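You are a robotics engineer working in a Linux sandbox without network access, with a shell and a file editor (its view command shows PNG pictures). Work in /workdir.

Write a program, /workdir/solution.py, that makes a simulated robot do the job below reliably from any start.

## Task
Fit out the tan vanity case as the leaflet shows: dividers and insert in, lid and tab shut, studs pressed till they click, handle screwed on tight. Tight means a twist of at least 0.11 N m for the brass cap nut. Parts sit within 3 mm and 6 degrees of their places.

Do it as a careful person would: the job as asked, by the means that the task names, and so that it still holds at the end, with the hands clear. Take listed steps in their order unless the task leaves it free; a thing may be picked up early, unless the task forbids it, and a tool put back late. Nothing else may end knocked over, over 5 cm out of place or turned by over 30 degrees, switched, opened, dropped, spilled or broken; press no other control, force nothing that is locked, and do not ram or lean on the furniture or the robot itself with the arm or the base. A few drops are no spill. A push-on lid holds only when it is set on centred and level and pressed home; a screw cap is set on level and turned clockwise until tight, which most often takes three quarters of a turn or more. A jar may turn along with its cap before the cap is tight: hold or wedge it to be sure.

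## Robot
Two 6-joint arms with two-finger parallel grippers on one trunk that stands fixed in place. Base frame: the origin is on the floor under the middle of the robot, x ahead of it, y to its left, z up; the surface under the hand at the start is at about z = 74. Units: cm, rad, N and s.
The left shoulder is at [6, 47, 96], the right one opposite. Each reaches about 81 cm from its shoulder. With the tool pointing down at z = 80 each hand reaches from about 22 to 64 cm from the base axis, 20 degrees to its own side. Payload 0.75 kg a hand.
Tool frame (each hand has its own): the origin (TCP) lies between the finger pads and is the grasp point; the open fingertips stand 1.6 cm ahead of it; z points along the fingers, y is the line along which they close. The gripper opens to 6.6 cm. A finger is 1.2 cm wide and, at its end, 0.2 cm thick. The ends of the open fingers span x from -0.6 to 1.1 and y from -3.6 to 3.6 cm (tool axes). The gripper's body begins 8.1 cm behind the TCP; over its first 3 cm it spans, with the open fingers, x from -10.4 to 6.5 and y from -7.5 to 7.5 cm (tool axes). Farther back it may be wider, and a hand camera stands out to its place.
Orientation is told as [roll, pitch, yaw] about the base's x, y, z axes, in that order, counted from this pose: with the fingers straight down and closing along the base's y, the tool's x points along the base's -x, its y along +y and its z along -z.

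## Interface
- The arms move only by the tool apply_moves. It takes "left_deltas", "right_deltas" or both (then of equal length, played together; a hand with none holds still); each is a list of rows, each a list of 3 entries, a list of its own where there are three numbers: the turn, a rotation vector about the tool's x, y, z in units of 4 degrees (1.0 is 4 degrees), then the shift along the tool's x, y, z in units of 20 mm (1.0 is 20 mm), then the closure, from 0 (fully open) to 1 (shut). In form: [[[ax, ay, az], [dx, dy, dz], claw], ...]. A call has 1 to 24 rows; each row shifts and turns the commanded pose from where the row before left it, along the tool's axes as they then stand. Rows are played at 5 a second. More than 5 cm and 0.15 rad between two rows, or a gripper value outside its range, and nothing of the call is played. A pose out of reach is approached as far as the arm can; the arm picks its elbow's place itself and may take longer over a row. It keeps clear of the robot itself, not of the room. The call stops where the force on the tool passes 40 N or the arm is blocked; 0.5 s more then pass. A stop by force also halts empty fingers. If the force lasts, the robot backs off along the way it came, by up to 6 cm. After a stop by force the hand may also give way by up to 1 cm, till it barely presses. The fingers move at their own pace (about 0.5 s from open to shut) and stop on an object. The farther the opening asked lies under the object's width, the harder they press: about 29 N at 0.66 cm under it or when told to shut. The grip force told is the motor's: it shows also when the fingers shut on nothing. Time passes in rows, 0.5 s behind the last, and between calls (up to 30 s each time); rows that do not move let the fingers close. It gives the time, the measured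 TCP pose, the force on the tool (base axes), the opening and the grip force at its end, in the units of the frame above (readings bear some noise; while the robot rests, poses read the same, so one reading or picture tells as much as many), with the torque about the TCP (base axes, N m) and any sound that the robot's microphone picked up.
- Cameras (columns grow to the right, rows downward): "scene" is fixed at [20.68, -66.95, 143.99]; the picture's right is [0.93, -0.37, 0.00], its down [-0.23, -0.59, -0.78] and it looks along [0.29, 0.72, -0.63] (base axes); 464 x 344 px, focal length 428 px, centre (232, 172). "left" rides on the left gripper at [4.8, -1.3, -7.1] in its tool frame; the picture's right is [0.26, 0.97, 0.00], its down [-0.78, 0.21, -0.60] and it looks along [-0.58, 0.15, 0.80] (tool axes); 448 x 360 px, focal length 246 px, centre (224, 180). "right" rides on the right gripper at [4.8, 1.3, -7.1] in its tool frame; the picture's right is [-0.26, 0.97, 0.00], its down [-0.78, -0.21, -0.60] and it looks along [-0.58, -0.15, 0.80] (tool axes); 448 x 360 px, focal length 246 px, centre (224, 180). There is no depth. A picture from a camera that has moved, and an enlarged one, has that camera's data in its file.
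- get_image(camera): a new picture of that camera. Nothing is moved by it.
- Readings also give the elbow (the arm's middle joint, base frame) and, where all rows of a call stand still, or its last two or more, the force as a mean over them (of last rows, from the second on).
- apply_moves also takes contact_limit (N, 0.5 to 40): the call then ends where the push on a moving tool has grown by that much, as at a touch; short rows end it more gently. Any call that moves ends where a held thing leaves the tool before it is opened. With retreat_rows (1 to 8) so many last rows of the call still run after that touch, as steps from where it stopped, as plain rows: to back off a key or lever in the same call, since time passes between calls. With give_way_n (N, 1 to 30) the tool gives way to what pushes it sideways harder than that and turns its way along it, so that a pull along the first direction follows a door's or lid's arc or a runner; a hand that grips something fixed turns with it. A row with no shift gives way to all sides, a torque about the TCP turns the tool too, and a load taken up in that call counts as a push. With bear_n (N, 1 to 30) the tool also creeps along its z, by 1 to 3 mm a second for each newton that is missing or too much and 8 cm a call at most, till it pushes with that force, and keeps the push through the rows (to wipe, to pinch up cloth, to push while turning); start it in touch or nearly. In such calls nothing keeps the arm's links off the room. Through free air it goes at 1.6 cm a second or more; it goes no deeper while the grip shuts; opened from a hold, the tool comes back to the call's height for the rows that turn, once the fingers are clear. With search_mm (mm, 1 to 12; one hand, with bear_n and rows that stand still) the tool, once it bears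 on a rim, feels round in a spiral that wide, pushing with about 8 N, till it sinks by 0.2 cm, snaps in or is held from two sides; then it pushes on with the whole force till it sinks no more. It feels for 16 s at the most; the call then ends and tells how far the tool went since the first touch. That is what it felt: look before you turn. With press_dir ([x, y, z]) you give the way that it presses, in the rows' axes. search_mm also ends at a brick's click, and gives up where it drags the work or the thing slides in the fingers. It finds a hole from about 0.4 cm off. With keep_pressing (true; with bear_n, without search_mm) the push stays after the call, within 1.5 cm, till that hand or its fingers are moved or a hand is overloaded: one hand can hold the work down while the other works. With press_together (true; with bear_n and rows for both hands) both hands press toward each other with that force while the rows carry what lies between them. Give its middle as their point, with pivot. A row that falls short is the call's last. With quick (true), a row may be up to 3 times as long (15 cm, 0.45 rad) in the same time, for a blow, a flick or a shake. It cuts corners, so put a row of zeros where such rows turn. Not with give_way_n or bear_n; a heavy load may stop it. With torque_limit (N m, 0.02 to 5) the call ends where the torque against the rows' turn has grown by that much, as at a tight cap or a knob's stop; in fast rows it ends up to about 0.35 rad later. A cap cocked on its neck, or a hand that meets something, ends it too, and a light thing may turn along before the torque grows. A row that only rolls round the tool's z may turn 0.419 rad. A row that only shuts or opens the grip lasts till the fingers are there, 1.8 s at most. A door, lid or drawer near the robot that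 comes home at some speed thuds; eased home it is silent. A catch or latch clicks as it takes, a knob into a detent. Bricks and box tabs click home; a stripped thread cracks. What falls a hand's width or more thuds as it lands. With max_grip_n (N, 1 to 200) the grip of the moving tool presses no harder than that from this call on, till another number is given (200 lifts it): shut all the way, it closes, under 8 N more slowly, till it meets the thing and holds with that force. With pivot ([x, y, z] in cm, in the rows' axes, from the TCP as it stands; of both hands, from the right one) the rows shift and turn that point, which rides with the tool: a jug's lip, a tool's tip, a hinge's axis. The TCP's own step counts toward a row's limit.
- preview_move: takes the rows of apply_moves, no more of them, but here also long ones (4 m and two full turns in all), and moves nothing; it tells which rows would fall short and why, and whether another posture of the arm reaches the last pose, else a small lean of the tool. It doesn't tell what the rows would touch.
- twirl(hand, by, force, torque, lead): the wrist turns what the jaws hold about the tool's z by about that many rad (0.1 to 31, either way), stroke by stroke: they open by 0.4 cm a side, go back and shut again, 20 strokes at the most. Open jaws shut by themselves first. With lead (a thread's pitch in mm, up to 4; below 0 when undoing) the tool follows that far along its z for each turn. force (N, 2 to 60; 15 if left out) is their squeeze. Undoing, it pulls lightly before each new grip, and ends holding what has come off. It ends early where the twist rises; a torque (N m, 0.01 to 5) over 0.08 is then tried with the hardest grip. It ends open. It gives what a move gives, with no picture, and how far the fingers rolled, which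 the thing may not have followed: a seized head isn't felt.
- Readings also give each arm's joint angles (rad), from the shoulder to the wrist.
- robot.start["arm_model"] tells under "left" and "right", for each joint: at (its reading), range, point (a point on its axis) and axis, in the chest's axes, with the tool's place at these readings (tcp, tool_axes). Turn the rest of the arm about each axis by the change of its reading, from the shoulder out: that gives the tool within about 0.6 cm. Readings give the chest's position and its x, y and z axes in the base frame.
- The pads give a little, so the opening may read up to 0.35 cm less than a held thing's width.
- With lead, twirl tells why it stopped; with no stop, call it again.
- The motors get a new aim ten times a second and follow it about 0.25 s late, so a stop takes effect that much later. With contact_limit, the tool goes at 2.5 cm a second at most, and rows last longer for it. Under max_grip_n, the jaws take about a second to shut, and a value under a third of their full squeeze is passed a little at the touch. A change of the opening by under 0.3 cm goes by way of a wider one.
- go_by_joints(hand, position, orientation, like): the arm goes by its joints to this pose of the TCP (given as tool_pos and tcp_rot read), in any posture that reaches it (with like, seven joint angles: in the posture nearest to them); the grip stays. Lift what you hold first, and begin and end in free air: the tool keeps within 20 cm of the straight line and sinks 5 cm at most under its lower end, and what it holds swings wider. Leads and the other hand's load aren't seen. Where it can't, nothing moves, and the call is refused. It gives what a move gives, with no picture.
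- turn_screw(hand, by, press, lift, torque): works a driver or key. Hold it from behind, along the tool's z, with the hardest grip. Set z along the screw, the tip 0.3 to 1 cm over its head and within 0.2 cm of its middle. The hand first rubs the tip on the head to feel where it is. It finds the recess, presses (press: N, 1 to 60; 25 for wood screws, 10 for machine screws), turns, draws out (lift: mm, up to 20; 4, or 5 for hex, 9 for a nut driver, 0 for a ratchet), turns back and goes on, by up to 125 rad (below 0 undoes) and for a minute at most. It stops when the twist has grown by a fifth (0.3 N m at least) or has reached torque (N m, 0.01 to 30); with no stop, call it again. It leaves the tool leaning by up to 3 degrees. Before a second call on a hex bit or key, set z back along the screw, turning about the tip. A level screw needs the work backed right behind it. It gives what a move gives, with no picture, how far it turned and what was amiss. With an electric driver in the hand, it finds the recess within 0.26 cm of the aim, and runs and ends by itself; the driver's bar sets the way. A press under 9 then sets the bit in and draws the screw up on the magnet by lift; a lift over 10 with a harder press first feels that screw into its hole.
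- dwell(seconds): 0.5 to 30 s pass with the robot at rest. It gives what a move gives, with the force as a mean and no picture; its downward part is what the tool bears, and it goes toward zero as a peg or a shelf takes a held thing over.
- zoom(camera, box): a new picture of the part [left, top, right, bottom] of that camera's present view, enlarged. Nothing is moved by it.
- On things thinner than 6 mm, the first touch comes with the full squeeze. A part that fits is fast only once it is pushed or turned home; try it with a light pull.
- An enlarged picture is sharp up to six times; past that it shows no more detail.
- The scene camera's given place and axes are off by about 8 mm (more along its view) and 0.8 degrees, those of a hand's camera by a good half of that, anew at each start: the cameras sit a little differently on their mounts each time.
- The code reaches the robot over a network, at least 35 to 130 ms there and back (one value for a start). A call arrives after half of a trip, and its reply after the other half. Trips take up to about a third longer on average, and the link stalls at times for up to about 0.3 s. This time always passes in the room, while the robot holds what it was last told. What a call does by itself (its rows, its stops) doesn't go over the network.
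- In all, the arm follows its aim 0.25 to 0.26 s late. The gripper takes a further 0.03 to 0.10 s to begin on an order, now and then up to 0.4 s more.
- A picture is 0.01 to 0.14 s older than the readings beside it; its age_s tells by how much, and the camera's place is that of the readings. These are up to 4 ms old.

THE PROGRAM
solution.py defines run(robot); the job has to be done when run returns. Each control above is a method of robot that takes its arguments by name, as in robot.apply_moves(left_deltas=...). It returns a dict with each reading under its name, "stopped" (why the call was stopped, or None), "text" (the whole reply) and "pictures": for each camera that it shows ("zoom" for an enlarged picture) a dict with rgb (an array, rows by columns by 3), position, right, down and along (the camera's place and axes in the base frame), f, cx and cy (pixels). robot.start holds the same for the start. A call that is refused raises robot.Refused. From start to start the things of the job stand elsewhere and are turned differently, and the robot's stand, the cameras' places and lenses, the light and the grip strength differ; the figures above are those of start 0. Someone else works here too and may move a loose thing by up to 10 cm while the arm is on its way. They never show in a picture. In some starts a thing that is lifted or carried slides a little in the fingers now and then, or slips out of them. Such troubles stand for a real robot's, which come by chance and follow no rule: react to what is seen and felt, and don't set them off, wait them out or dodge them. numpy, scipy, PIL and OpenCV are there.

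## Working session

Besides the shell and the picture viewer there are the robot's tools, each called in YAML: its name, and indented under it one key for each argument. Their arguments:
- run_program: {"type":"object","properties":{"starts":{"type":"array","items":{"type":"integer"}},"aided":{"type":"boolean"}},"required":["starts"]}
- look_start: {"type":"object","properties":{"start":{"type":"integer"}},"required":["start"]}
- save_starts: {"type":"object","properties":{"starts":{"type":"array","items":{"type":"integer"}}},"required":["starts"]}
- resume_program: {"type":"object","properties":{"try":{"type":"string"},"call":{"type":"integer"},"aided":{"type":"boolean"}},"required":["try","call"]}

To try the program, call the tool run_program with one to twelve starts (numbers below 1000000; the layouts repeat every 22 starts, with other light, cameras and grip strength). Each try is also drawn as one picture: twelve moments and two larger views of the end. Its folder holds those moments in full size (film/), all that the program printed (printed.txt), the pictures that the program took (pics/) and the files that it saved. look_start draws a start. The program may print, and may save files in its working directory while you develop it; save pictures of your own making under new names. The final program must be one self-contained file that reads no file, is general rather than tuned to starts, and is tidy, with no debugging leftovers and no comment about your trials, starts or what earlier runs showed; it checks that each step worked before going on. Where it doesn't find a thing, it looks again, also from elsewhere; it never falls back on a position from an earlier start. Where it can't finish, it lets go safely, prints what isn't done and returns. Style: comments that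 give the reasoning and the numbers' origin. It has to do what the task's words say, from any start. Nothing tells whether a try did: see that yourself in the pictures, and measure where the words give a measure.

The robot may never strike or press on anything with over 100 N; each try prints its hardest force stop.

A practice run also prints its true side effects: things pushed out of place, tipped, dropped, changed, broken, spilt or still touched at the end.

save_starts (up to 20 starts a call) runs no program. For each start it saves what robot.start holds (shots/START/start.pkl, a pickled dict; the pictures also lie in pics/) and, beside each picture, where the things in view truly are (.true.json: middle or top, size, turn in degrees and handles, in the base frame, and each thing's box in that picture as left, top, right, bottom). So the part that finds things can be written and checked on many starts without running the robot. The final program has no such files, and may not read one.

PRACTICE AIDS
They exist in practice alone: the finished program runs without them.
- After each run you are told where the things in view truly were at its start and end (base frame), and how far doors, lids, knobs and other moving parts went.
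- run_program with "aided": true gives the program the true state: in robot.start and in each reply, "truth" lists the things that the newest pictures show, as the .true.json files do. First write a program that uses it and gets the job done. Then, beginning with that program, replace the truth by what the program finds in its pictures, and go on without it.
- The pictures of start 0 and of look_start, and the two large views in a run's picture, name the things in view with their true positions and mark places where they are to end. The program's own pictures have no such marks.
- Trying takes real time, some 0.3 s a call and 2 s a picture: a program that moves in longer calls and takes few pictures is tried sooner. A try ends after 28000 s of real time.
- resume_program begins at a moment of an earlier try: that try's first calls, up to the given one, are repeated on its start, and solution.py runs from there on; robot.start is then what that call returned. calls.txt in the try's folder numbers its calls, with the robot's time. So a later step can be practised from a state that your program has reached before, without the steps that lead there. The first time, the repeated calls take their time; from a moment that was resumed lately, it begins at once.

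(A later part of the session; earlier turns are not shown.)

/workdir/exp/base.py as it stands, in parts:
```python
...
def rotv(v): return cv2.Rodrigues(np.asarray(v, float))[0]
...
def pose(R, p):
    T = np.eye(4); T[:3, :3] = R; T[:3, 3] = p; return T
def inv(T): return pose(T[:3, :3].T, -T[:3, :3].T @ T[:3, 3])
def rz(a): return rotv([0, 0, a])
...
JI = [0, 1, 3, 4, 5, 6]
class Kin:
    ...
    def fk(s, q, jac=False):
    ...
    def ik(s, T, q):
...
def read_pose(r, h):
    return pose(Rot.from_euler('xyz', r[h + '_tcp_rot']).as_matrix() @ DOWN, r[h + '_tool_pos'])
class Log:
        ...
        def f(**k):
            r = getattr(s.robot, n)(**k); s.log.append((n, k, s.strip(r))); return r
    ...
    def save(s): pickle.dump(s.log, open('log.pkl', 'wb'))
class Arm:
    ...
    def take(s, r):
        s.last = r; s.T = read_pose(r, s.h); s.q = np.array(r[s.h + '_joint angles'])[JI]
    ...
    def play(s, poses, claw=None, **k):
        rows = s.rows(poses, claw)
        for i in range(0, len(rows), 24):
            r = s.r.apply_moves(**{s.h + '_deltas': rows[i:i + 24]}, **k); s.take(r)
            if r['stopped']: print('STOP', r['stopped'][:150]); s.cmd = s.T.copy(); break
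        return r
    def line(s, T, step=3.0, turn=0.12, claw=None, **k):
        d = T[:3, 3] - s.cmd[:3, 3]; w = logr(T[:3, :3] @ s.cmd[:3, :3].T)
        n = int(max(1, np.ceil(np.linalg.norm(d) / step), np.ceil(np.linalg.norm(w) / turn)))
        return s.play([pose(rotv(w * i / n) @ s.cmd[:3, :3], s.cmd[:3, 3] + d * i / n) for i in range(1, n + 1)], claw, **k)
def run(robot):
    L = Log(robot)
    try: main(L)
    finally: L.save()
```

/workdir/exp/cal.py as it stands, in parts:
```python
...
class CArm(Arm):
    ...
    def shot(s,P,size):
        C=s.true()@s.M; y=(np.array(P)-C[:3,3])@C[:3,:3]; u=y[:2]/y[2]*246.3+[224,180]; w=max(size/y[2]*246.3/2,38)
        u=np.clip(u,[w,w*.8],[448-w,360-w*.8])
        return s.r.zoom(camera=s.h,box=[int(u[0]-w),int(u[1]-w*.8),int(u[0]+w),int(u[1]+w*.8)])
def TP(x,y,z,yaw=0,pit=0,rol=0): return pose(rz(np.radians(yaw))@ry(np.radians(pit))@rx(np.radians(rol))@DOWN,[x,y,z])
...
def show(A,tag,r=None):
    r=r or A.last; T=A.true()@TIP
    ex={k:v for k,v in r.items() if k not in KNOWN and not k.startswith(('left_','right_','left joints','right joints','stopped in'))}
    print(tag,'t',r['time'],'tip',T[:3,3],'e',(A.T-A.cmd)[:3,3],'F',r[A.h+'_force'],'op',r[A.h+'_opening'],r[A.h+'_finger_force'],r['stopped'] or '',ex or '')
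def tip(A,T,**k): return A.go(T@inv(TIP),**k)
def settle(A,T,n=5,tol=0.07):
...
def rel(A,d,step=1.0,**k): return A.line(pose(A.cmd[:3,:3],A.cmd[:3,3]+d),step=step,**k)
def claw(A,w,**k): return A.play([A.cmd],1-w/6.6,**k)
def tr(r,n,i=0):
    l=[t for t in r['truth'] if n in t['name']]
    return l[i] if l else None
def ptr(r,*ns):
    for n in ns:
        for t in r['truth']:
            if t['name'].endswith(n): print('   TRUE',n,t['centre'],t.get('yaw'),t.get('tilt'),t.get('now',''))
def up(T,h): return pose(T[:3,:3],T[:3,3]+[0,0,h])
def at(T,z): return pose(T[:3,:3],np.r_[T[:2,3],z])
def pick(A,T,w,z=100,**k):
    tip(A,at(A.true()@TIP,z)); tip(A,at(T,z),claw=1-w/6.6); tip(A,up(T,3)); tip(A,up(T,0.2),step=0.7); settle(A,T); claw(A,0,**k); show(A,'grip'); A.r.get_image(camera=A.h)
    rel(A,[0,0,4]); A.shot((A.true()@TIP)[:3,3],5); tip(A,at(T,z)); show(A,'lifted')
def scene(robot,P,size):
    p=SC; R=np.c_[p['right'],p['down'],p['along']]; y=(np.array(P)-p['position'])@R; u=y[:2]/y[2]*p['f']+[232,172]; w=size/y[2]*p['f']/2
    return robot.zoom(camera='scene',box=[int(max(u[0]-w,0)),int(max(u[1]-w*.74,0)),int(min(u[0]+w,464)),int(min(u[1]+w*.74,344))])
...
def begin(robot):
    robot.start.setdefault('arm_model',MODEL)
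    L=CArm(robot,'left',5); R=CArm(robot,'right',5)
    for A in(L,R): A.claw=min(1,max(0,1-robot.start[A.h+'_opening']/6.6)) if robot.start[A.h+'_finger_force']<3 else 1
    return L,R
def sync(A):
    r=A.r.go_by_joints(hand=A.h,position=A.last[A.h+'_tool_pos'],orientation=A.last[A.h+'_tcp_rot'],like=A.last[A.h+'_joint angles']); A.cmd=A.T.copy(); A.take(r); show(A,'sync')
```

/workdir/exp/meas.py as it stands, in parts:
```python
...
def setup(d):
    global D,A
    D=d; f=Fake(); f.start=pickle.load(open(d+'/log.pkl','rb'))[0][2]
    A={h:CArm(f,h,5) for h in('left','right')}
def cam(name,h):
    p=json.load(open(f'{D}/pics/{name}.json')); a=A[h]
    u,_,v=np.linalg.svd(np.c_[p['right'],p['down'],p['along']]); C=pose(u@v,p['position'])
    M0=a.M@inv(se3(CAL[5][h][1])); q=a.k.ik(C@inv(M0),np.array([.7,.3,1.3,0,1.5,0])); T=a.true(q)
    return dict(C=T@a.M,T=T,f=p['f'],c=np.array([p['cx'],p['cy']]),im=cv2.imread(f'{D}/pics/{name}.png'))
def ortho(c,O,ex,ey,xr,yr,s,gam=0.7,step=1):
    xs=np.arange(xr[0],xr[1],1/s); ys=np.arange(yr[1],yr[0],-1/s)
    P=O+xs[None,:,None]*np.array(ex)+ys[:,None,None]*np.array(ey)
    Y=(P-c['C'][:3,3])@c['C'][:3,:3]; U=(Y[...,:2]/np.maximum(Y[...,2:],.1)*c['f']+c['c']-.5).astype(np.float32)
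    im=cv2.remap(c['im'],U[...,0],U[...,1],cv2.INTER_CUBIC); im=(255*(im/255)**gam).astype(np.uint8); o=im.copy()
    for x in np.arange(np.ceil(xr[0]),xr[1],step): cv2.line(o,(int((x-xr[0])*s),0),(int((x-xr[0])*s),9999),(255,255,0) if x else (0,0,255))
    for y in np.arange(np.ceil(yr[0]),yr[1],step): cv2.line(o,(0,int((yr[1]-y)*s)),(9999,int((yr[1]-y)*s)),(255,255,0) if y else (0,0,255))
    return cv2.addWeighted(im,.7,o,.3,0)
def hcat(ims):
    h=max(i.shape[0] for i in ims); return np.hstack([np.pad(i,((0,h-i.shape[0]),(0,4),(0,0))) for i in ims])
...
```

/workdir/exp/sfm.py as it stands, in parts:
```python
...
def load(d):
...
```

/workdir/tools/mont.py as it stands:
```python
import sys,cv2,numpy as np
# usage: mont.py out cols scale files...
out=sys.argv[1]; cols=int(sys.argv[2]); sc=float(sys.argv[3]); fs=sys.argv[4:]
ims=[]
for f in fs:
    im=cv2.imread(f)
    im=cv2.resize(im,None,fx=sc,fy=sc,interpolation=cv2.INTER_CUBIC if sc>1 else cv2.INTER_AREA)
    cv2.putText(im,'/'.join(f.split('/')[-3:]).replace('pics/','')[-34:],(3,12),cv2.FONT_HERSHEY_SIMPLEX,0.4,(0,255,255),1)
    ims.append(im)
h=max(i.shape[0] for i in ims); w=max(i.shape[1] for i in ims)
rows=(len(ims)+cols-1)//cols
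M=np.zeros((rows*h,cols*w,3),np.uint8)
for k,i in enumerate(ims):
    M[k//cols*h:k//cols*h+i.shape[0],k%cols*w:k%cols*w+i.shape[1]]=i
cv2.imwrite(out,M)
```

resume_program:
  try: "006_start5"
  call: 105
  aided: true

```text
start 5: the program ran to its end; ended at 140 s after 14 calls; force stops 3, the hardest at 41 N; side effects: none; picture: runs/007_start5/film.png
truly, at the start (base frame, cm): tan vanity case middle [44.9, 18.1, 77.9], turned 84.0 degrees; long divider middle [47.1, 39.4, 76.8], turned 2.0 degrees; short divider middle [47.3, 35.0, 76.8], turned 2.0 degrees; cream jewellery insert middle [30.6, 9.2, 75.3], turned -100.0 degrees; leather handle middle [30.7, 29.3, 75.5], turned -60.0 degrees; brass handle collar middle [58.9, 6.9, 74.3], turned -120.0 degrees; brass handle collar middle [36.9, -14.5, 75.3], turned -136.0 degrees; brass cap nut middle [45.6, -12.4, 76.0], turned -23.0 degrees; brass cap nut middle [59.3, -21.5, 75.0], turned -102.0 degrees; brass corner stud middle [63.3, -13.0, 74.8], turned 66.0 degrees; brass corner stud middle [39.9, -0.3, 74.8], turned 6.0 degrees; brass corner stud middle [26.4, -3.8, 74.8], turned -98.0 degrees; brass corner stud middle [42.5, 5.5, 74.8], turned 170.0 degrees; closing tab middle [35.7, 19.1, 94.7], turned to 85.0 degrees (shut 0.0, open 100.0); vanity case lid middle [37.4, 19.0, 87.1], turned to 102.0 degrees (shut 0.0, open 102.0); divider stand middle [47.2, 37.2, 75.0], turned -88.0 degrees
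truly, at the end (base frame, cm): tan vanity case middle [43.0, 17.8, 77.9], turned 79.0 degrees; cream jewellery insert middle [55.7, 16.7, 75.3], turned 88.0 degrees; leather handle middle [30.7, 29.3, 75.5], turned -60.0 degrees; brass handle collar middle [58.9, 6.9, 74.3], turned -120.0 degrees; brass handle collar middle [36.9, -14.5, 75.3], turned -136.0 degrees; brass cap nut middle [45.6, -12.4, 76.0], turned -23.0 degrees; brass cap nut middle [59.3, -21.5, 75.0], turned -102.0 degrees; brass corner stud middle [63.3, -13.0, 74.8], turned 66.0 degrees; brass corner stud middle [39.9, -0.3, 74.8], turned 6.0 degrees; brass corner stud middle [26.4, -3.8, 74.8], turned -98.0 degrees; brass corner stud middle [42.5, 5.5, 74.8], turned 170.0 degrees; vanity case lid middle [43.0, 17.8, 82.5], turned to -0.0 degrees (shut 0.0, open 102.0); closing tab middle [48.7, 16.8, 80.8], turned to 0.1 degrees (shut 0.0, open 100.0); fittings board middle [46.0, -10.2, 74.5], turned -84.0 degrees; divider stand middle [47.2, 37.2, 75.0], turned -88.0 degrees; roller cheek middle [43.5, -28.5, 76.3], turned -90.0 degrees
truly, parts that move: closing tab turns from 0 (shut) to 100 (open) degrees: 85 at the start, 0.1 to 85.1 on the way, 0.1 at the end; vanity case lid turns from 0 (shut) to 102 (open) degrees: 102 at the start, -0 to 102 on the way, -0 at the end
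dict_keys(['stopped', 'text', 'time', 'left_tool_pos', 'left_tcp_rot', 'left_force', 'left_torque', 'left_opening', 'left_finger_force', 'left_joint angles', 'left_elbow', 'right_tool_pos', 'right_tcp_rot', 'right_force', 'right_torque', 'right_opening', 'right_finger_force', 'right_joint angles', 'right_elbow', "left joints allow a turn about the tool's z of", 'chest position', 'chest axes', 'heard', 'stops so far', 'truth', 'pictures', 'arm_model'])
sync t 128.7 tip [ 46.86  17.94 103.61] e [ 0.03  0.01 -0.28] F [-0.2, -0.3, 2.6] op 3.53 0.0  
sync t 129.5 tip [ 27.45 -24.98 102.42] e [ 0.    0.01 -0.04] F [1.1, 0.1, 2.9] op 6.6 0.0
```

```bash
cd /workdir; d=$(ls -d runs/* | tail -1); ls $d $d/pics/*png; cat > exp/m3.py <<'E'
exec(open('exp/meas.py').read().split("if __name__")[0])
setup('runs/005_start5'); D=sys.argv[1]
import glob
N=[f.split('/')[-1][:-4] for f in sorted(glob.glob(D+'/pics/*png'))][-7:]
R=rz(np.radians(79)); O=np.array([43,17.8,74]); X,Y,Z=R.T
r1=hcat([ortho(cam(N[0],'left'),O+9.2*Z,X,Y,(-10,10),(-6.5,6.5),34),ortho(cam(N[2],'left'),O+9.2*Z,X,Y,(-9.2,-6.4),(3,5.8),150,step=.5),ortho(cam(N[5],'right'),O-6*X,Y,Z,(-1.2,1.2),(8.8,11.6),150,step=.5)])
r2=hcat([cam(N[1],'left')['im'],cam(N[4],'right')['im'],ortho(cam(N[6],'right'),O,Y,Z,(-9,-3),(3.5,10),55)]); w=max(r1.shape[1],r2.shape[1])
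cv2.imwrite('tmp/m.png',np.vstack([np.pad(r,((0,4),(0,w-r.shape[1]),(0,0))) for r in(r1,r2)]))
E
python3 exp/m3.py $d
```

```text
runs/007_start5/pics/131_left.png
runs/007_start5/pics/133_left.png
runs/007_start5/pics/134_zoom.png
runs/007_start5/pics/135_zoom.png
runs/007_start5/pics/140_right.png
runs/007_start5/pics/141_zoom.png
runs/007_start5/pics/142_zoom.png

runs/007_start5:
calls.txt
film
film.png
log.pkl
pics
printed.txt
solution.py
```

View /workdir/tmp/m.png

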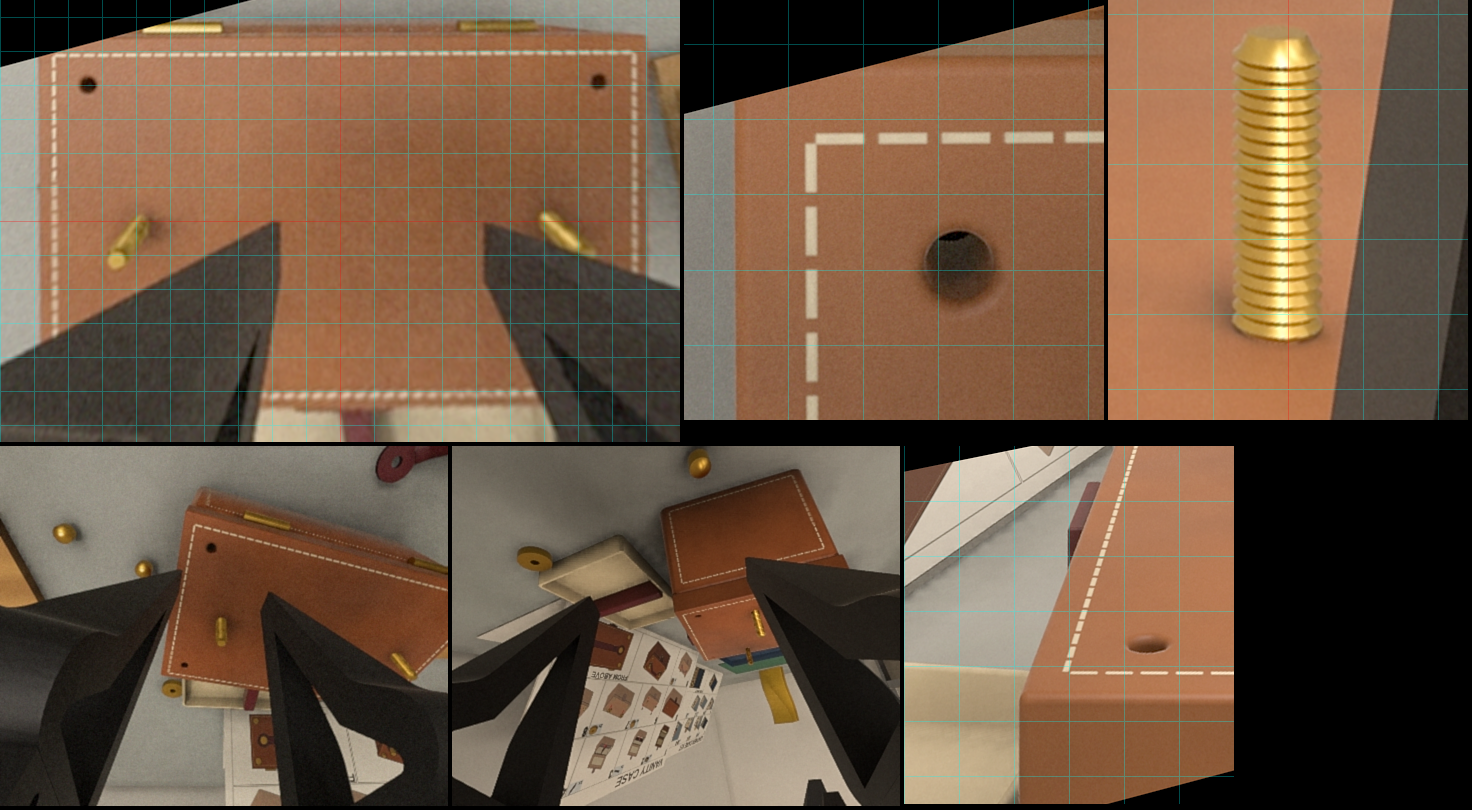

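```bash
cd /workdir; python3 - <<'E'
import pickle
for i,(n,k,r) in enumerate(pickle.load(open('runs/006_start5/log.pkl','rb'))):
    if 'heard' in r: print(i,r['time'],r['heard'],r['left_tool_pos'])
E
cat >> exp/cal.py <<'E'
def near(r,n,P):
    l=[t for t in r['truth'] if n in t['name']]
    t=min(l,key=lambda t:np.linalg.norm(np.array(t['centre'])[:2]-P[:2])); print('   TRUE',n,t['centre'],t.get('yaw'),t.get('tilt'),'case',(tr(r,'tan vanity') or {}).get('centre'),(tr(r,'tan vanity') or {}).get('yaw')); return t
def special(A,n=3,**k):
    A.play([A.cmd]*n,**k); show(A,str(k)); A.cmd=A.T.copy()
E
cat > exp/e5.py <<'E'
def main(robot):
    L,R=begin(robot); sync(L); sync(R)
    O=np.array([43.06,17.85,74]);yaw=79.2;Rc=rz(np.radians(yaw))
    for P,H,off,mode in(([39.9,-.3],[-7.5,4],0,0),([26.4,-3.8],[7.5,4],0.2,1),([42.5,5.5],[7.5,-4],0.12,2)):
        pick(L,TP(*P,74.72,-101),3,92); near(L.last,'stud',P)
        G=TP(*(O+Rc@[H[0]+off,H[1],9.2+.22]),yaw-90)
        tip(L,at(G,92)); tip(L,up(G,2.5)); tip(L,up(G,1),step=.5); settle(L,up(G,.85)); robot.get_image(camera='left'); near(L.last,'stud',G[:,3])
        if mode==1: special(L,bear_n=15,search_mm=4)
        else:
            for i in range(4):
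                rel(L,[0,0,-.4],0.2); show(L,'in')
            near(L.last,'stud',G[:,3]); special(L,6,bear_n=20)
        near(L.last,'stud',G[:,3]); claw(L,3); rel(L,[0,0,4]); sync(L); near(L.shot(G[:3,3],3),'stud',G[:,3])
    tip(L,TP(35,30,95,0))
    for P,n,Q in(([36.9,-14.5,75.15],'collar',[26,2]),([45.6,-12.4,75.6],'nut',[33,0])):
        pick(R,TP(*P,0),4.5,90); near(R.last,n,P)
        G=TP(*Q,P[2]-1,0); tip(R,at(G,90));tip(R,up(G,2)); tip(R,G,step=.4); settle(R,G,2); claw(R,4.5); tip(R,at(G,92)); near(R.last,n,Q)
    tip(R,TP(28,-25,100,0))
    pick(L,TP(26,2,74.15,0),4.5,92)
    G=TP(*(O+Rc@[6.15,0,9.2+.15]),yaw-90)
    tip(L,at(G,92)); tip(L,up(G,4)); tip(L,up(G,2.6),step=.5); settle(L,up(G,2.4)); robot.get_image(camera='left'); near(L.last,'collar',G[:,3])
    special(L,bear_n=4,search_mm=4); near(L.last,'collar',G[:,3]); claw(L,4); rel(L,[0,0,4]); sync(L); near(L.shot(G[:3,3],4),'collar',G[:,3])
    pick(L,TP(30.7,29.3,76.0,-60),3.5,92); ptr(L.last,'handle')
    G=TP(*(O+Rc@[0,0,9.2+.7+2]),yaw-180)
    tip(L,at(G,92)); tip(L,up(G,3)); tip(L,up(G,1.9),step=.5); settle(L,up(G,1.7)); robot.get_image(camera='left'); ptr(L.last,'handle')
    special(L,bear_n=4,search_mm=4); ptr(L.last,'handle','case'); claw(L,4); rel(L,[0,0,4]); sync(L); ptr(robot.get_image(camera='left'),'handle')
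    pick(L,TP(33,0,74.6,0),3.5,92)
    G=TP(*(O+Rc@[6,0,9.2+2+.6]),yaw-90)
    tip(L,at(G,92)); tip(L,up(G,2)); tip(L,up(G,.6),step=.5); settle(L,up(G,.4)); robot.get_image(camera='left'); near(L.last,'nut',G[:,3])
    special(L,bear_n=5,search_mm=4); near(L.last,'nut',G[:,3])
    for i in range(2):
        r=robot.twirl(hand='left',by=31,lead=1.0,torque=0.15); L.take(r); show(L,'twirl'); near(r,'nut',G[:,3])
    robot.get_image(camera='left'); scene(robot,O+[0,0,10],24)
E
cat exp/base.py exp/cal.py exp/e5.py > solution.py; echo 'print("\n"*60+"."*1500)' > /dev/null
```

```text
92 114.3 thud [46.82, 17.9, 88.38]
105 127.8 click [46.96, 18.26, 105.62]
```

resume_program:
  try: "006_start5"
  call: 105
  aided: true

```text
start 5: the program crashed; ended at 131 s after 3 calls; force stops 0; side effects: none; picture: runs/008_start5/film.png
truly, at the start (base frame, cm): tan vanity case middle [44.9, 18.1, 77.9], turned 84.0 degrees; long divider middle [47.1, 39.4, 76.8], turned 2.0 degrees; short divider middle [47.3, 35.0, 76.8], turned 2.0 degrees; cream jewellery insert middle [30.6, 9.2, 75.3], turned -100.0 degrees; leather handle middle [30.7, 29.3, 75.5], turned -60.0 degrees; brass handle collar middle [58.9, 6.9, 74.3], turned -120.0 degrees; brass handle collar middle [36.9, -14.5, 75.3], turned -136.0 degrees; brass cap nut middle [45.6, -12.4, 76.0], turned -23.0 degrees; brass cap nut middle [59.3, -21.5, 75.0], turned -102.0 degrees; brass corner stud middle [63.3, -13.0, 74.8], turned 66.0 degrees; brass corner stud middle [39.9, -0.3, 74.8], turned 6.0 degrees; brass corner stud middle [26.4, -3.8, 74.8], turned -98.0 degrees; brass corner stud middle [42.5, 5.5, 74.8], turned 170.0 degrees; closing tab middle [35.7, 19.1, 94.7], turned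 to 85.0 degrees (shut 0.0, open 100.0); vanity case lid middle [37.4, 19.0, 87.1], turned to 102.0 degrees (shut 0.0, open 102.0); divider stand middle [47.2, 37.2, 75.0], turned -88.0 degrees
truly, at the end (base frame, cm): tan vanity case middle [43.0, 17.8, 77.9], turned 79.0 degrees; cream jewellery insert middle [55.7, 16.7, 75.3], turned 88.0 degrees; leather handle middle [30.7, 29.3, 75.5], turned -60.0 degrees; brass handle collar middle [58.9, 6.9, 74.3], turned -120.0 degrees; brass handle collar middle [36.9, -14.5, 75.3], turned -136.0 degrees; brass cap nut middle [45.6, -12.4, 76.0], turned -23.0 degrees; brass cap nut middle [59.3, -21.5, 75.0], turned -102.0 degrees; brass corner stud middle [63.3, -13.0, 74.8], turned 66.0 degrees; brass corner stud middle [39.9, -0.3, 74.8], turned 6.0 degrees; brass corner stud middle [26.4, -3.8, 74.8], turned -98.0 degrees; brass corner stud middle [42.5, 5.5, 74.8], turned 170.0 degrees; vanity case lid middle [43.0, 17.8, 82.5], turned to -0.0 degrees (shut 0.0, open 102.0); leaflet middle [69.9, 35.1, 87.3], turned -87.0 degrees; white paint trough middle [28.7, -34.5, 75.5], turned -90.0 degrees; roller cheek middle [43.5, -28.5, 76.3], turned -90.0 degrees; roller cheek middle [43.5, -35.5, 76.3], turned -90.0 degrees
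truly, parts that move: closing tab turns from 0 (shut) to 100 (open) degrees: 85 at the start, 85 to 85 on the way, 85 at the end; vanity case lid turns from 0 (shut) to 102 (open) degrees: 102 at the start, -0 to 102 on the way, -0 at the end
sync t 128.7 tip [ 46.86  17.94 103.61] e [ 0.03  0.01 -0.28] F [-0.2, -0.3, 2.6] op 3.53 0.0  
sync t 129.5 tip [ 27.45 -24.98 102.42] e [ 0.    0.01 -0.04] F [1.1, 0.1, 2.9] op 6.6 0.0  
Traceback (most recent call last):
  File "solution.py", line 81, in run
    try: main(L)
         ~~~~^^^
  File "solution.py", line 161, in main
    pick(L,TP(*P,74.72,-101),3,92); near(L.last,'stud',P)
    ~~~~^^^^^^^^^^^^^^^^^^^^^^^^^^
  File "solution.py", line 137, in pick
    tip(A,at(A.true()@TIP,z)); tip(A,at(T,z),claw=1-w/6.6); tip(A,up(T,3)); tip(A,up(T,0.2),step=0.7); settle(A,T); claw(A,0,**k); show(A,'grip'); A.r.get_image(camera=A.h)
                               ~~~^^^^^^^^^^^^^^^^^^^^^^^^
  File "solution.py", line 113, in tip
    def tip(A,T,**k): return A.go(T@inv(TIP),**k)
                             ~~~~^^^^^^^^^^^^^^^^
  File "solution.py", line 100, in go
    def go(s,T,**k): return s.line(s.rd(T),**k)
                                   ~~~~^^^
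  File "solution.py", line 98, in rd
    if q is None: raise Exception('no ik %s'%T[:3,3])
                  ^^^^^^^^^^^^^^^^^^^^^^^^^^^^^^^^^^^
Exception: no ik [39.82 -0.69 93.6 ]
```

```bash
cd /workdir; d=$(ls -d runs/* | tail -1); grep -v '^sync\|^lifted' $d/printed.txt | cut -c1-420 | head -90;  python3 tools/mont.py tmp/m.png 7 0.55 $(ls $d/pics/*.png | tail -n 29 | sed '10,11d')
```

```text
Traceback (most recent call last):
  File "solution.py", line 81, in run
    try: main(L)
         ~~~~^^^
  File "solution.py", line 161, in main
    pick(L,TP(*P,74.72,-101),3,92); near(L.last,'stud',P)
    ~~~~^^^^^^^^^^^^^^^^^^^^^^^^^^
  File "solution.py", line 137, in pick
    tip(A,at(A.true()@TIP,z)); tip(A,at(T,z),claw=1-w/6.6); tip(A,up(T,3)); tip(A,up(T,0.2),step=0.7); settle(A,T); claw(A,0,**k); show(A,'grip'); A.r.get_image(camera=A.h)
                               ~~~^^^^^^^^^^^^^^^^^^^^^^^^
  File "solution.py", line 113, in tip
    def tip(A,T,**k): return A.go(T@inv(TIP),**k)
                             ~~~~^^^^^^^^^^^^^^^^
  File "solution.py", line 100, in go
    def go(s,T,**k): return s.line(s.rd(T),**k)
                                   ~~~~^^^
  File "solution.py", line 98, in rd
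    if q is None: raise Exception('no ik %s'%T[:3,3])
                  ^^^^^^^^^^^^^^^^^^^^^^^^^^^^^^^^^^^
Exception: no ik [39.82 -0.69 93.6 ]ls: cannot access 'runs/008_start5/pics/*.png': No such file or directory
Traceback (most recent call last):
  File "/workdir/tools/mont.py", line 10, in <module>
    h=max(i.shape[0] for i in ims); w=max(i.shape[1] for i in ims)
ValueError: max() iterable argument is empty
```

View /workdir/tmp/m.png

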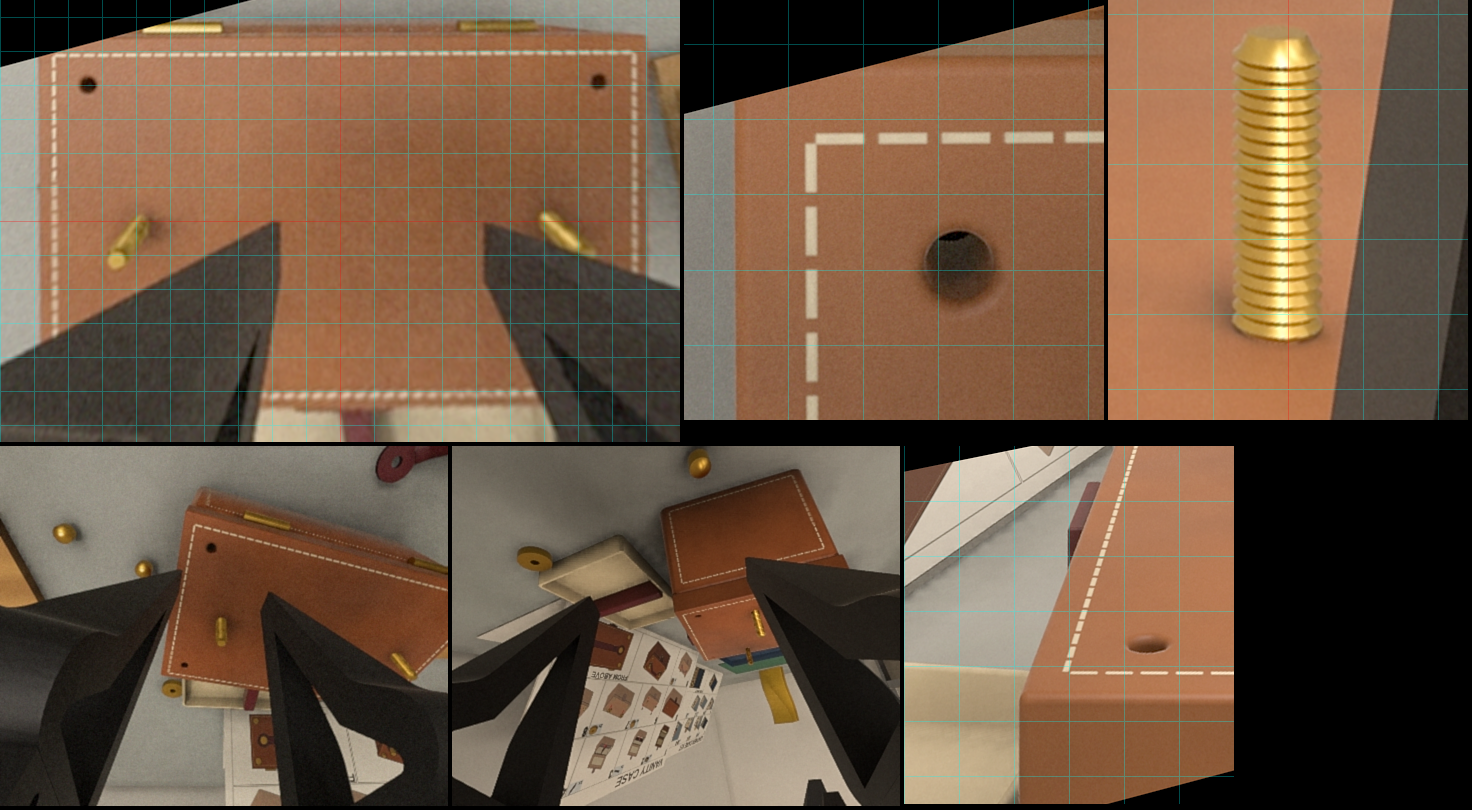

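```bash
cd /workdir; sed -i 's/,3,92); near/,3,87); near/; s/tip(L,at(G,92)); tip(L,up(G,2.5))/tip(L,at(G,88)); tip(L,up(G,2.5))/' exp/e5.py
python3 - <<'E'
s=open('exp/base.py').read()
s=s.replace("    finally: L.save()","    except Exception:\n        import traceback; print(traceback.format_exc()[-600:])\n    finally: L.save(); print(' '*1500)")
open('exp/base.py','w').write(s)
E
cat exp/base.py exp/cal.py exp/e5.py > solution.py
```

```text
(no output)
```

resume_program:
  try: "006_start5"
  call: 105
  aided: true

```text
start 5: the program ran to its end; ended at 570 s after 220 calls; force stops 0; side effects: vc nut0 is still touched; picture: runs/009_start5/film.png
truly, at the start (base frame, cm): tan vanity case middle [44.9, 18.1, 77.9], turned 84.0 degrees; long divider middle [47.1, 39.4, 76.8], turned 2.0 degrees; short divider middle [47.3, 35.0, 76.8], turned 2.0 degrees; cream jewellery insert middle [30.6, 9.2, 75.3], turned -100.0 degrees; leather handle middle [30.7, 29.3, 75.5], turned -60.0 degrees; brass handle collar middle [58.9, 6.9, 74.3], turned -120.0 degrees; brass handle collar middle [36.9, -14.5, 75.3], turned -136.0 degrees; brass cap nut middle [45.6, -12.4, 76.0], turned -23.0 degrees; brass cap nut middle [59.3, -21.5, 75.0], turned -102.0 degrees; brass corner stud middle [63.3, -13.0, 74.8], turned 66.0 degrees; brass corner stud middle [39.9, -0.3, 74.8], turned 6.0 degrees; brass corner stud middle [26.4, -3.8, 74.8], turned -98.0 degrees; brass corner stud middle [42.5, 5.5, 74.8], turned 170.0 degrees; closing tab middle [35.7, 19.1, 94.7], turned to 85.0 degrees (shut 0.0, open 100.0); vanity case lid middle [37.4, 19.0, 87.1], turned to 102.0 degrees (shut 0.0, open 102.0); divider stand middle [47.2, 37.2, 75.0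], turned -88.0 degrees
truly, at the end (base frame, cm): tan vanity case middle [43.0, 21.7, 77.9], turned 83.0 degrees; cream jewellery insert middle [56.2, 16.5, 75.3], turned 88.0 degrees; leather handle middle [44.1, 11.7, 80.7], turned -93.0 degrees; brass handle collar middle [58.9, 6.7, 74.3], turned -120.0 degrees; brass handle collar middle [40.0, 22.8, 83.6], turned -140.0 degrees; brass cap nut middle [44.6, 23.2, 84.2], turned -108.0 degrees; brass cap nut middle [59.3, -21.5, 75.0], turned -102.0 degrees; brass corner stud middle [63.3, -13.0, 74.8], turned 66.0 degrees; brass corner stud middle [42.8, 6.9, 74.8], turned -102.0 degrees; brass corner stud middle [38.9, 25.8, 84.1], turned 1.0 degrees; brass corner stud middle [44.5, 3.2, 74.8], turned -80.0 degrees; vanity case lid middle [43.0, 21.7, 82.5], turned to -0.0 degrees (shut 0.0, open 102.0); closing tab middle [48.7, 21.0, 80.8], turned to 0.0 degrees (shut 0.0, open 100.0); divider stand middle [47.2, 37.2, 75.0], turned -88.0 degrees; white paint trough middle [28.7, -34.5, 75.5], turned -90.0 degrees; leaflet middle [70.3, 35.1, 87.3], turned -86.0 degrees
truly, parts that move: closing tab turns from 0 (shut) to 100 (open) degrees: 85 at the start, 0 to 85 on the way, 0 at the end; vanity case lid turns from 0 (shut) to 102 (open) degrees: 102 at the start, -0 to 102 on the way, -0 at the end
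RUE nut [44.1, 23.7, 86.7] -34.0 0 case [43.5, 19.4, 77.9] 78.0
STOP stopped in row 3 (left hand): it sank and bears again, or is held from two sides; the commanded pose is now the measured one
{'bear_n': 5, 'search_mm': 4} t 434.1 tip [44.67 23.68 83.73] e [0. 0. 0.] F [-3.3, 2.0, 1.5] op 1.58 33.0 stopped in row 3 (left hand): it sank and bears again, or is held from two sides; the commanded pose is now the measured one {'the left tool went since the first touch': [0.12, 0.38, -0.87]}
   TRUE nut [44.6, 23.6, 84.5] -35.0 1 case [43.1, 19.7, 77.9] 80.0
twirl t 511.3 tip [44.97 23.08 83.42] e [-0.47 -0.38 -0.33] F [-1.7, 1.0, -0.4] op 6.6 0.1  {'fingers rolled': 9.268, 'strokes': 5}
   TRUE nut [44.7, 23.0, 84.2] 161.0 0 case [43.0, 21.7, 77.9] 83.0
twirl t 569.9 tip [45.07 23.16 83.49] e [-0.39 -0.33 -0.27] F [-0.2, -1.0, -0.3] op 1.72 16.4 the arm has no room for the strokes {'fingers rolled': 4.747, 'strokes': 5}
   TRUE nut [44.6, 23.2, 84.2] -108.0 0 case [43.0, 21.7, 77.9] 83.0
```

```bash
cd /workdir; d=$(ls -d runs/* | tail -1); grep -v '^sync\|^lifted\|^ *$' $d/printed.txt | cut -c1-420 | head -90;  python3 tools/mont.py tmp/m.png 7 0.55 $(ls $d/pics/*.png | tail -n 30 | sed '10,11d')
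```

```text
  settle 4 [-0.06  0.06 -0.07]
grip t 144.2 tip [40.01 -0.34 74.81] e [-0.55  0.69 -1.85] F [-2.0, 1.8, -0.1] op 1.25 32.9  
   TRUE stud [39.5, 0.3, 84.2] 6.0 3 case [43.0, 17.8, 77.9] 79.0
  settle 4 [-0.04  0.03 -0.05]
   TRUE stud [37.6, 11.1, 84.4] 96.0 1 case [43.0, 17.8, 77.9] 79.0
in t 159.4 tip [37.83 11.12 84.33] e [-0.37  0.31 -0.91] F [-0.9, 0.2, -0.6] op 1.25 32.9  
in t 160.6 tip [37.99 10.93 84.3 ] e [-0.21  0.14 -0.54] F [1.9, -1.0, 1.2] op 1.25 33.3  
in t 161.8 tip [38.03 10.92 84.16] e [-0.18  0.14 -0.28] F [0.5, -0.4, 2.3] op 1.25 33.1  
in t 163.1 tip [38.05 10.9  83.94] e [-0.15  0.12 -0.1 ] F [-0.8, -0.1, 5.4] op 1.25 32.9  
   TRUE stud [37.9, 10.8, 84.1] 96.0 2 case [43.0, 17.8, 77.9] 79.0
{'bear_n': 20} t 164.9 tip [38.47 10.52 83.73] e [ 0.26 -0.2  -0.31] F [-1.4, 1.0, 19.8] op 1.25 32.8  
   TRUE stud [38.2, 10.5, 84.0] 95.0 8 case [43.1, 17.7, 77.9] 80.0
   TRUE stud [42.1, 6.6, 74.8] -96.0 180 case [42.9, 18.0, 77.9] 78.0
  settle 4 [ 0.06 -0.1   0.13]
grip t 181.9 tip [26.36 -3.71 74.61] e [-0.46  0.68 -1.67] F [-0.7, 2.1, 0.7] op 1.25 33.7  
   TRUE stud [26.2, -3.3, 84.8] -97.0 3 case [42.9, 18.0, 77.9] 78.0
  settle 4 [-0.03 -0.03  0.1 ]
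   TRUE stud [40.5, 26.1, 84.6] -7.0 1 case [42.9, 18.0, 77.9] 78.0
{'bear_n': 15, 'search_mm': 4} t 213.0 tip [41.45 25.91 83.57] e [ 0.19  0.08 -2.08] F [-1.9, -1.1, 10.1] op 1.25 33.0  {'the left tool went since the first touch': [0.23, 0.1, -0.01]}
   TRUE stud [41.3, 25.8, 84.0] -8.0 2 case [43.9, 18.4, 77.9] 76.0
   TRUE stud [41.3, 25.8, 84.1] -8.0 0 case [43.9, 18.4, 77.9] 76.0
  settle 4 [ 0.15 -0.15  0.07]
grip t 230.6 tip [42.34  5.63 74.58] e [-0.09  0.41 -1.03] F [4.7, -4.7, 2.8] op 0.0 26.2  
   TRUE stud [42.8, 6.9, 74.8] -102.0 180 case [43.9, 18.4, 77.9] 76.0
  settle 4 [0.03 0.04 0.09]
   TRUE stud [41.3, 25.8, 84.1] -8.0 0 case [43.9, 18.4, 77.9] 76.0
in t 245.8 tip [48.59 24.44 84.23] e [-0.37  0.15 -1.58] F [5.1, -2.2, -1.8] op 0.0 25.7  
in t 247.0 tip [48.66 24.39 84.13] e [-0.31  0.11 -1.28] F [6.1, -2.8, -0.5] op 0.0 25.7  
in t 248.2 tip [48.73 24.35 84.08] e [-0.24  0.08 -0.93] F [5.3, -3.1, 0.0] op 0.0 26.0  
in t 249.5 tip [48.82 24.29 83.96] e [-0.16  0.03 -0.65] F [3.0, -2.2, 1.1] op 0.0 25.5  
   TRUE stud [41.3, 25.8, 84.1] -8.0 0 case [43.9, 18.4, 77.9] 76.0
{'bear_n': 20} t 251.3 tip [49.27 24.07 83.36] e [ 0.27 -0.14 -1.26] F [-5.4, 4.5, 24.4] op 0.0 25.5  
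   TRUE stud [41.6, 25.7, 84.1] -9.0 0 case [44.1, 18.3, 77.9] 75.0
   TRUE stud [40.4, 24.3, 84.1] -37.0 164 case [44.0, 19.0, 77.9] 77.0
  settle 4 [-0.09 -0.04 -0.16]
grip t 269.9 tip [ 37.11 -14.42  75.31] e [0.29 0.08 0.98] F [-3.7, -3.9, 23.6] op 2.67 32.5  
   TRUE collar [36.4, -15.3, 88.1] -136.0 3 case [43.9, 19.1, 77.9] 78.0
  settle 1 [ 0.12  0.07 -0.2 ]
   TRUE collar [25.9, 1.7, 74.3] -136.0 0 case [43.9, 19.1, 77.9] 78.0
  settle 4 [-0.05  0.03 -0.04]
grip t 296.8 tip [ 45.66 -12.41  75.68] e [-0.42 -0.71 -1.79] F [-0.2, -0.3, -0.3] op 1.58 32.6  
   TRUE nut [45.1, -12.9, 87.8] -24.0 2 case [43.9, 19.1, 77.9] 78.0
  settle 1 [-0.04 -0.1  -0.04]
   TRUE nut [33.0, -0.1, 75.0] -24.0 0 case [43.9, 19.1, 77.9] 78.0
  settle 4 [ 0.11 -0.05 -0.06]
grip t 326.6 tip [26.04  1.91 74.23] e [-0.35  0.3  -0.67] F [-0.2, -1.4, 2.5] op 2.67 32.6  
  settle 4 [ 0.03 -0.01  0.01]
   TRUE collar [44.1, 23.8, 86.0] -147.0 1 case [43.9, 19.1, 77.9] 78.0
STOP stopped in row 3 (left hand): it sank and bears again, or is held from two sides; the commanded pose is now the measured one
{'bear_n': 4, 'search_mm': 4} t 354.0 tip [43.44 22.28 83.38] e [0. 0. 0.] F [-2.0, 2.0, 0.6] op 2.67 32.6 stopped in row 3 (left hand): it sank and bears again, or is held from two sides; the commanded pose is now the measured one {'the left tool went since the first touch': [-1.18, -1.22, -1.98]}
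   TRUE collar [43.4, 22.2, 83.6] -148.0 1 case [43.4, 18.7, 77.9] 78.0
   TRUE collar [43.4, 22.5, 83.6] -149.0 0 case [43.5, 19.4, 77.9] 78.0
  settle 4 [0.03 0.01 0.05]
grip t 369.1 tip [30.85 29.28 76.09] e [-0.48  0.34 -0.72] F [0.0, 0.3, -0.1] op 1.49 33.5  
   TRUE handle [30.1, 29.6, 90.5] -60.0 2 
  settle 4 [0.06 0.02 0.05]
   TRUE handle [42.9, 17.9, 87.0] -101.0 1 
STOP stopped in row 3 (left hand): it sank and bears again, or is held from two sides; the commanded pose is now the measured one
{'bear_n': 4, 'search_mm': 4} t 386.2 tip [43.1  16.76 86.15] e [0. 0. 0.] F [-1.7, -0.2, 0.7] op 1.49 33.3 stopped in row 3 (left hand): it sank and bears again, or is held from two sides; the commanded pose is now the measured one {'the left tool went since the first touch': [-0.29, -0.44, -0.72]}
   TRUE handle [43.1, 16.8, 85.6] -102.0 2 
   TRUE case [43.5, 19.4, 77.9] 78.0 0 
   TRUE handle [42.9, 16.0, 85.1] -102.0 4 
  settle 4 [ 0.02 -0.09  0.23]
grip t 403.6 tip [32.94  0.06 74.4 ] e [-0.45  0.75 -1.78] F [-0.7, 0.5, -1.0] op 1.58 33.5  
  settle 4 [ 0.08 -0.05  0.18]
   TRUE nut [44.1, 23.7, 86.7] -34.0 0 case [43.5, 19.4, 77.9] 78.0
STOP stopped in row 3 (left hand): it sank and bears again, or is held from two sides; the commanded pose is now the measured one
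{'bear_n': 5, 'search_mm': 4} t 434.1 tip [44.67 23.68 83.73] e [0. 0. 0.] F [-3.3, 2.0, 1.5] op 1.58 33.0 stopped in row 3 (left hand): it sank and bears again, or is held from two sides; the commanded pose is now the measured one {'the left tool went since the first touch': [0.12, 0.38, -0.87]}
   TRUE nut [44.6, 23.6, 84.5] -35.0 1 case [43.1, 19.7, 77.9] 80.0
twirl t 511.3 tip [44.97 23.08 83.42] e [-0.47 -0.38 -0.33] F [-1.7, 1.0, -0.4] op 6.6 0.1  {'fingers rolled': 9.268, 'strokes': 5}
   TRUE nut [44.7, 23.0, 84.2] 161.0 0 case [43.0, 21.7, 77.9] 83.0
twirl t 569.9 tip [45.07 23.16 83.49] e [-0.39 -0.33 -0.27] F [-0.2, -1.0, -0.3] op 1.72 16.4 the arm has no room for the strokes {'fingers rolled': 4.747, 'strokes': 5}
   TRUE nut [44.6, 23.2, 84.2] -108.0 0 case [43.0, 21.7, 77.9] 83.0
```

View /workdir/tmp/m.png

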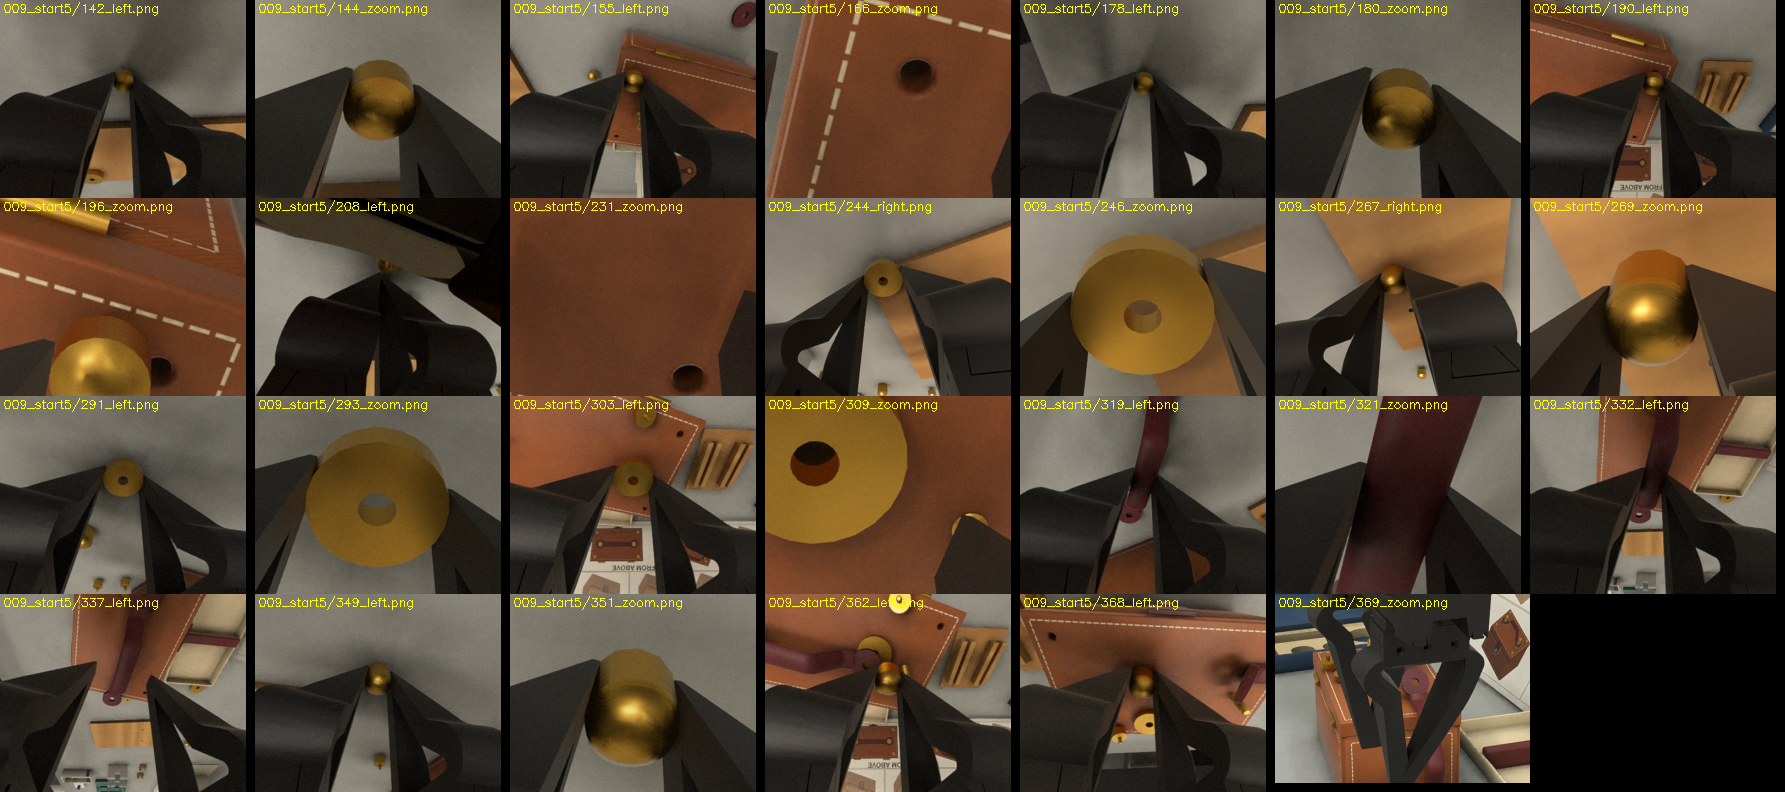

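```bash
cd /workdir; cat > exp/e6.py <<'E'
def main(robot):
    L,R=begin(robot)
    A=R
    tip(A,TP(42,-15,100,40)); tip(A,TP(42,-15,86,40))
    for i in range(4):
        robot.zoom(camera='right',box=[0,0,80,64]); A.take(robot.dwell(seconds=0.5))
    for i in range(3): A.play([A.cmd]); robot.zoom(camera='right',box=[0,0,80,64])
    A.take(robot.dwell(seconds=5))
    q=A.k.ik(A.cmd,A.q); st=np.array([1,2.5,1.2,1,1,1])*1e-3
    for d in [1]*18+[-1]*36+[1]*24:
        q=q+d*st; A.play([A.k.fk(q)])
    # dither
    rng=np.random.default_rng(0); q0=q.copy(); amp=np.array([5,17,8,7,6,7])*1e-3
    for pat in ([1.3,-1.3,1.1,-1.1,.9,-.9,.7,-.7,.5,-.5,0],[1.3,1.3,-1.15,-1.15,1,1,-.85,-.85,.7,.7,-.5,-.5,0]):
        for i in range(16):
            q=q0+rng.normal(0,3e-3,6)
            A.play([A.k.fk(q+amp*p) for p in pat])
E
cat exp/base.py exp/cal.py exp/e6.py > solution.py
cat > exp/a4.py <<'E'
import sys; sys.path.insert(0,'exp')
from base import *
np.set_printoptions(precision=1,suppress=True,linewidth=200)
def series(d,h):
    log=pickle.load(open(d+'/log.pkl','rb'))
    st=log[0][2]; K=Kin(st['arm_model'][h]); cmd=read_pose(st,h); out=[]
    g=1 if h=='left' else -1
    M=np.array([[.2561*g,-.7756,-.577,4.8],[.9666,.2055*g,.1529*g,-1.272*g],[0,-.5968,.8024,-7.036],[0,0,0,1]])
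    for i,(n,k,r) in enumerate(log):
        rows=[]
        if 'time' in r: q=np.array(r[h+'_joint angles'])[JI]; T=read_pose(r,h)
        elif r['pictures']:
            p=list(r['pictures'].values())[0]; u,_,v=np.linalg.svd(np.c_[p['right'],p['down'],p['along']]); T=pose(u@v,p['position'])@inv(M)
        if n=='apply_moves' and h+'_deltas' in k:
            for a,t,c in k[h+'_deltas']: cmd=cmd@pose(rotv(np.array(a)*np.radians(4)),np.array(t)*2); rows.append(K.ik(cmd,q))
        out.append((n,r.get('time'),K.ik(cmd,q),K.ik(T,q),q,rows))
    return K,out
def plot(curves,f,H=150,W=1500):
    ims=[]
    for cs in curves:
        im=np.full((H,W,3),255,np.uint8); lo=min(c.min() for c in cs); hi=max(c.max() for c in cs)
        for y in np.arange(np.ceil(lo/5)*5,hi,5): yy=int((hi-y)/(hi-lo)*(H-6)+3); cv2.line(im,(0,yy),(W,yy),(225,225,225))
        for c,col in zip(cs,[(255,0,0),(0,0,255),(0,160,0)]):
            P=np.c_[np.linspace(3,W-3,len(c)),(hi-c)/(hi-lo)*(H-6)+3].astype(np.int32); cv2.polylines(im,[P],False,col)
            for p in P: cv2.circle(im,tuple(p),1,col,-1)
        im[-1]=0; ims.append(im)
    cv2.imwrite(f,np.vstack(ims))
if __name__=='__main__':
    K,o=series(sys.argv[1],sys.argv[2]); o=o[2:]; q0=o[0][2]
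    for x in o[:16]: print(x[0][:5],x[1],(x[3]-q0)*1e3)
    C=np.array([x[2]-q0 for x in o])*1e3; Q=np.array([x[3]-q0 for x in o])*1e3
    plot([[C[:,j],Q[:,j]] for j in range(6)],'tmp/m.png')
E
```

```text
(no output)
```

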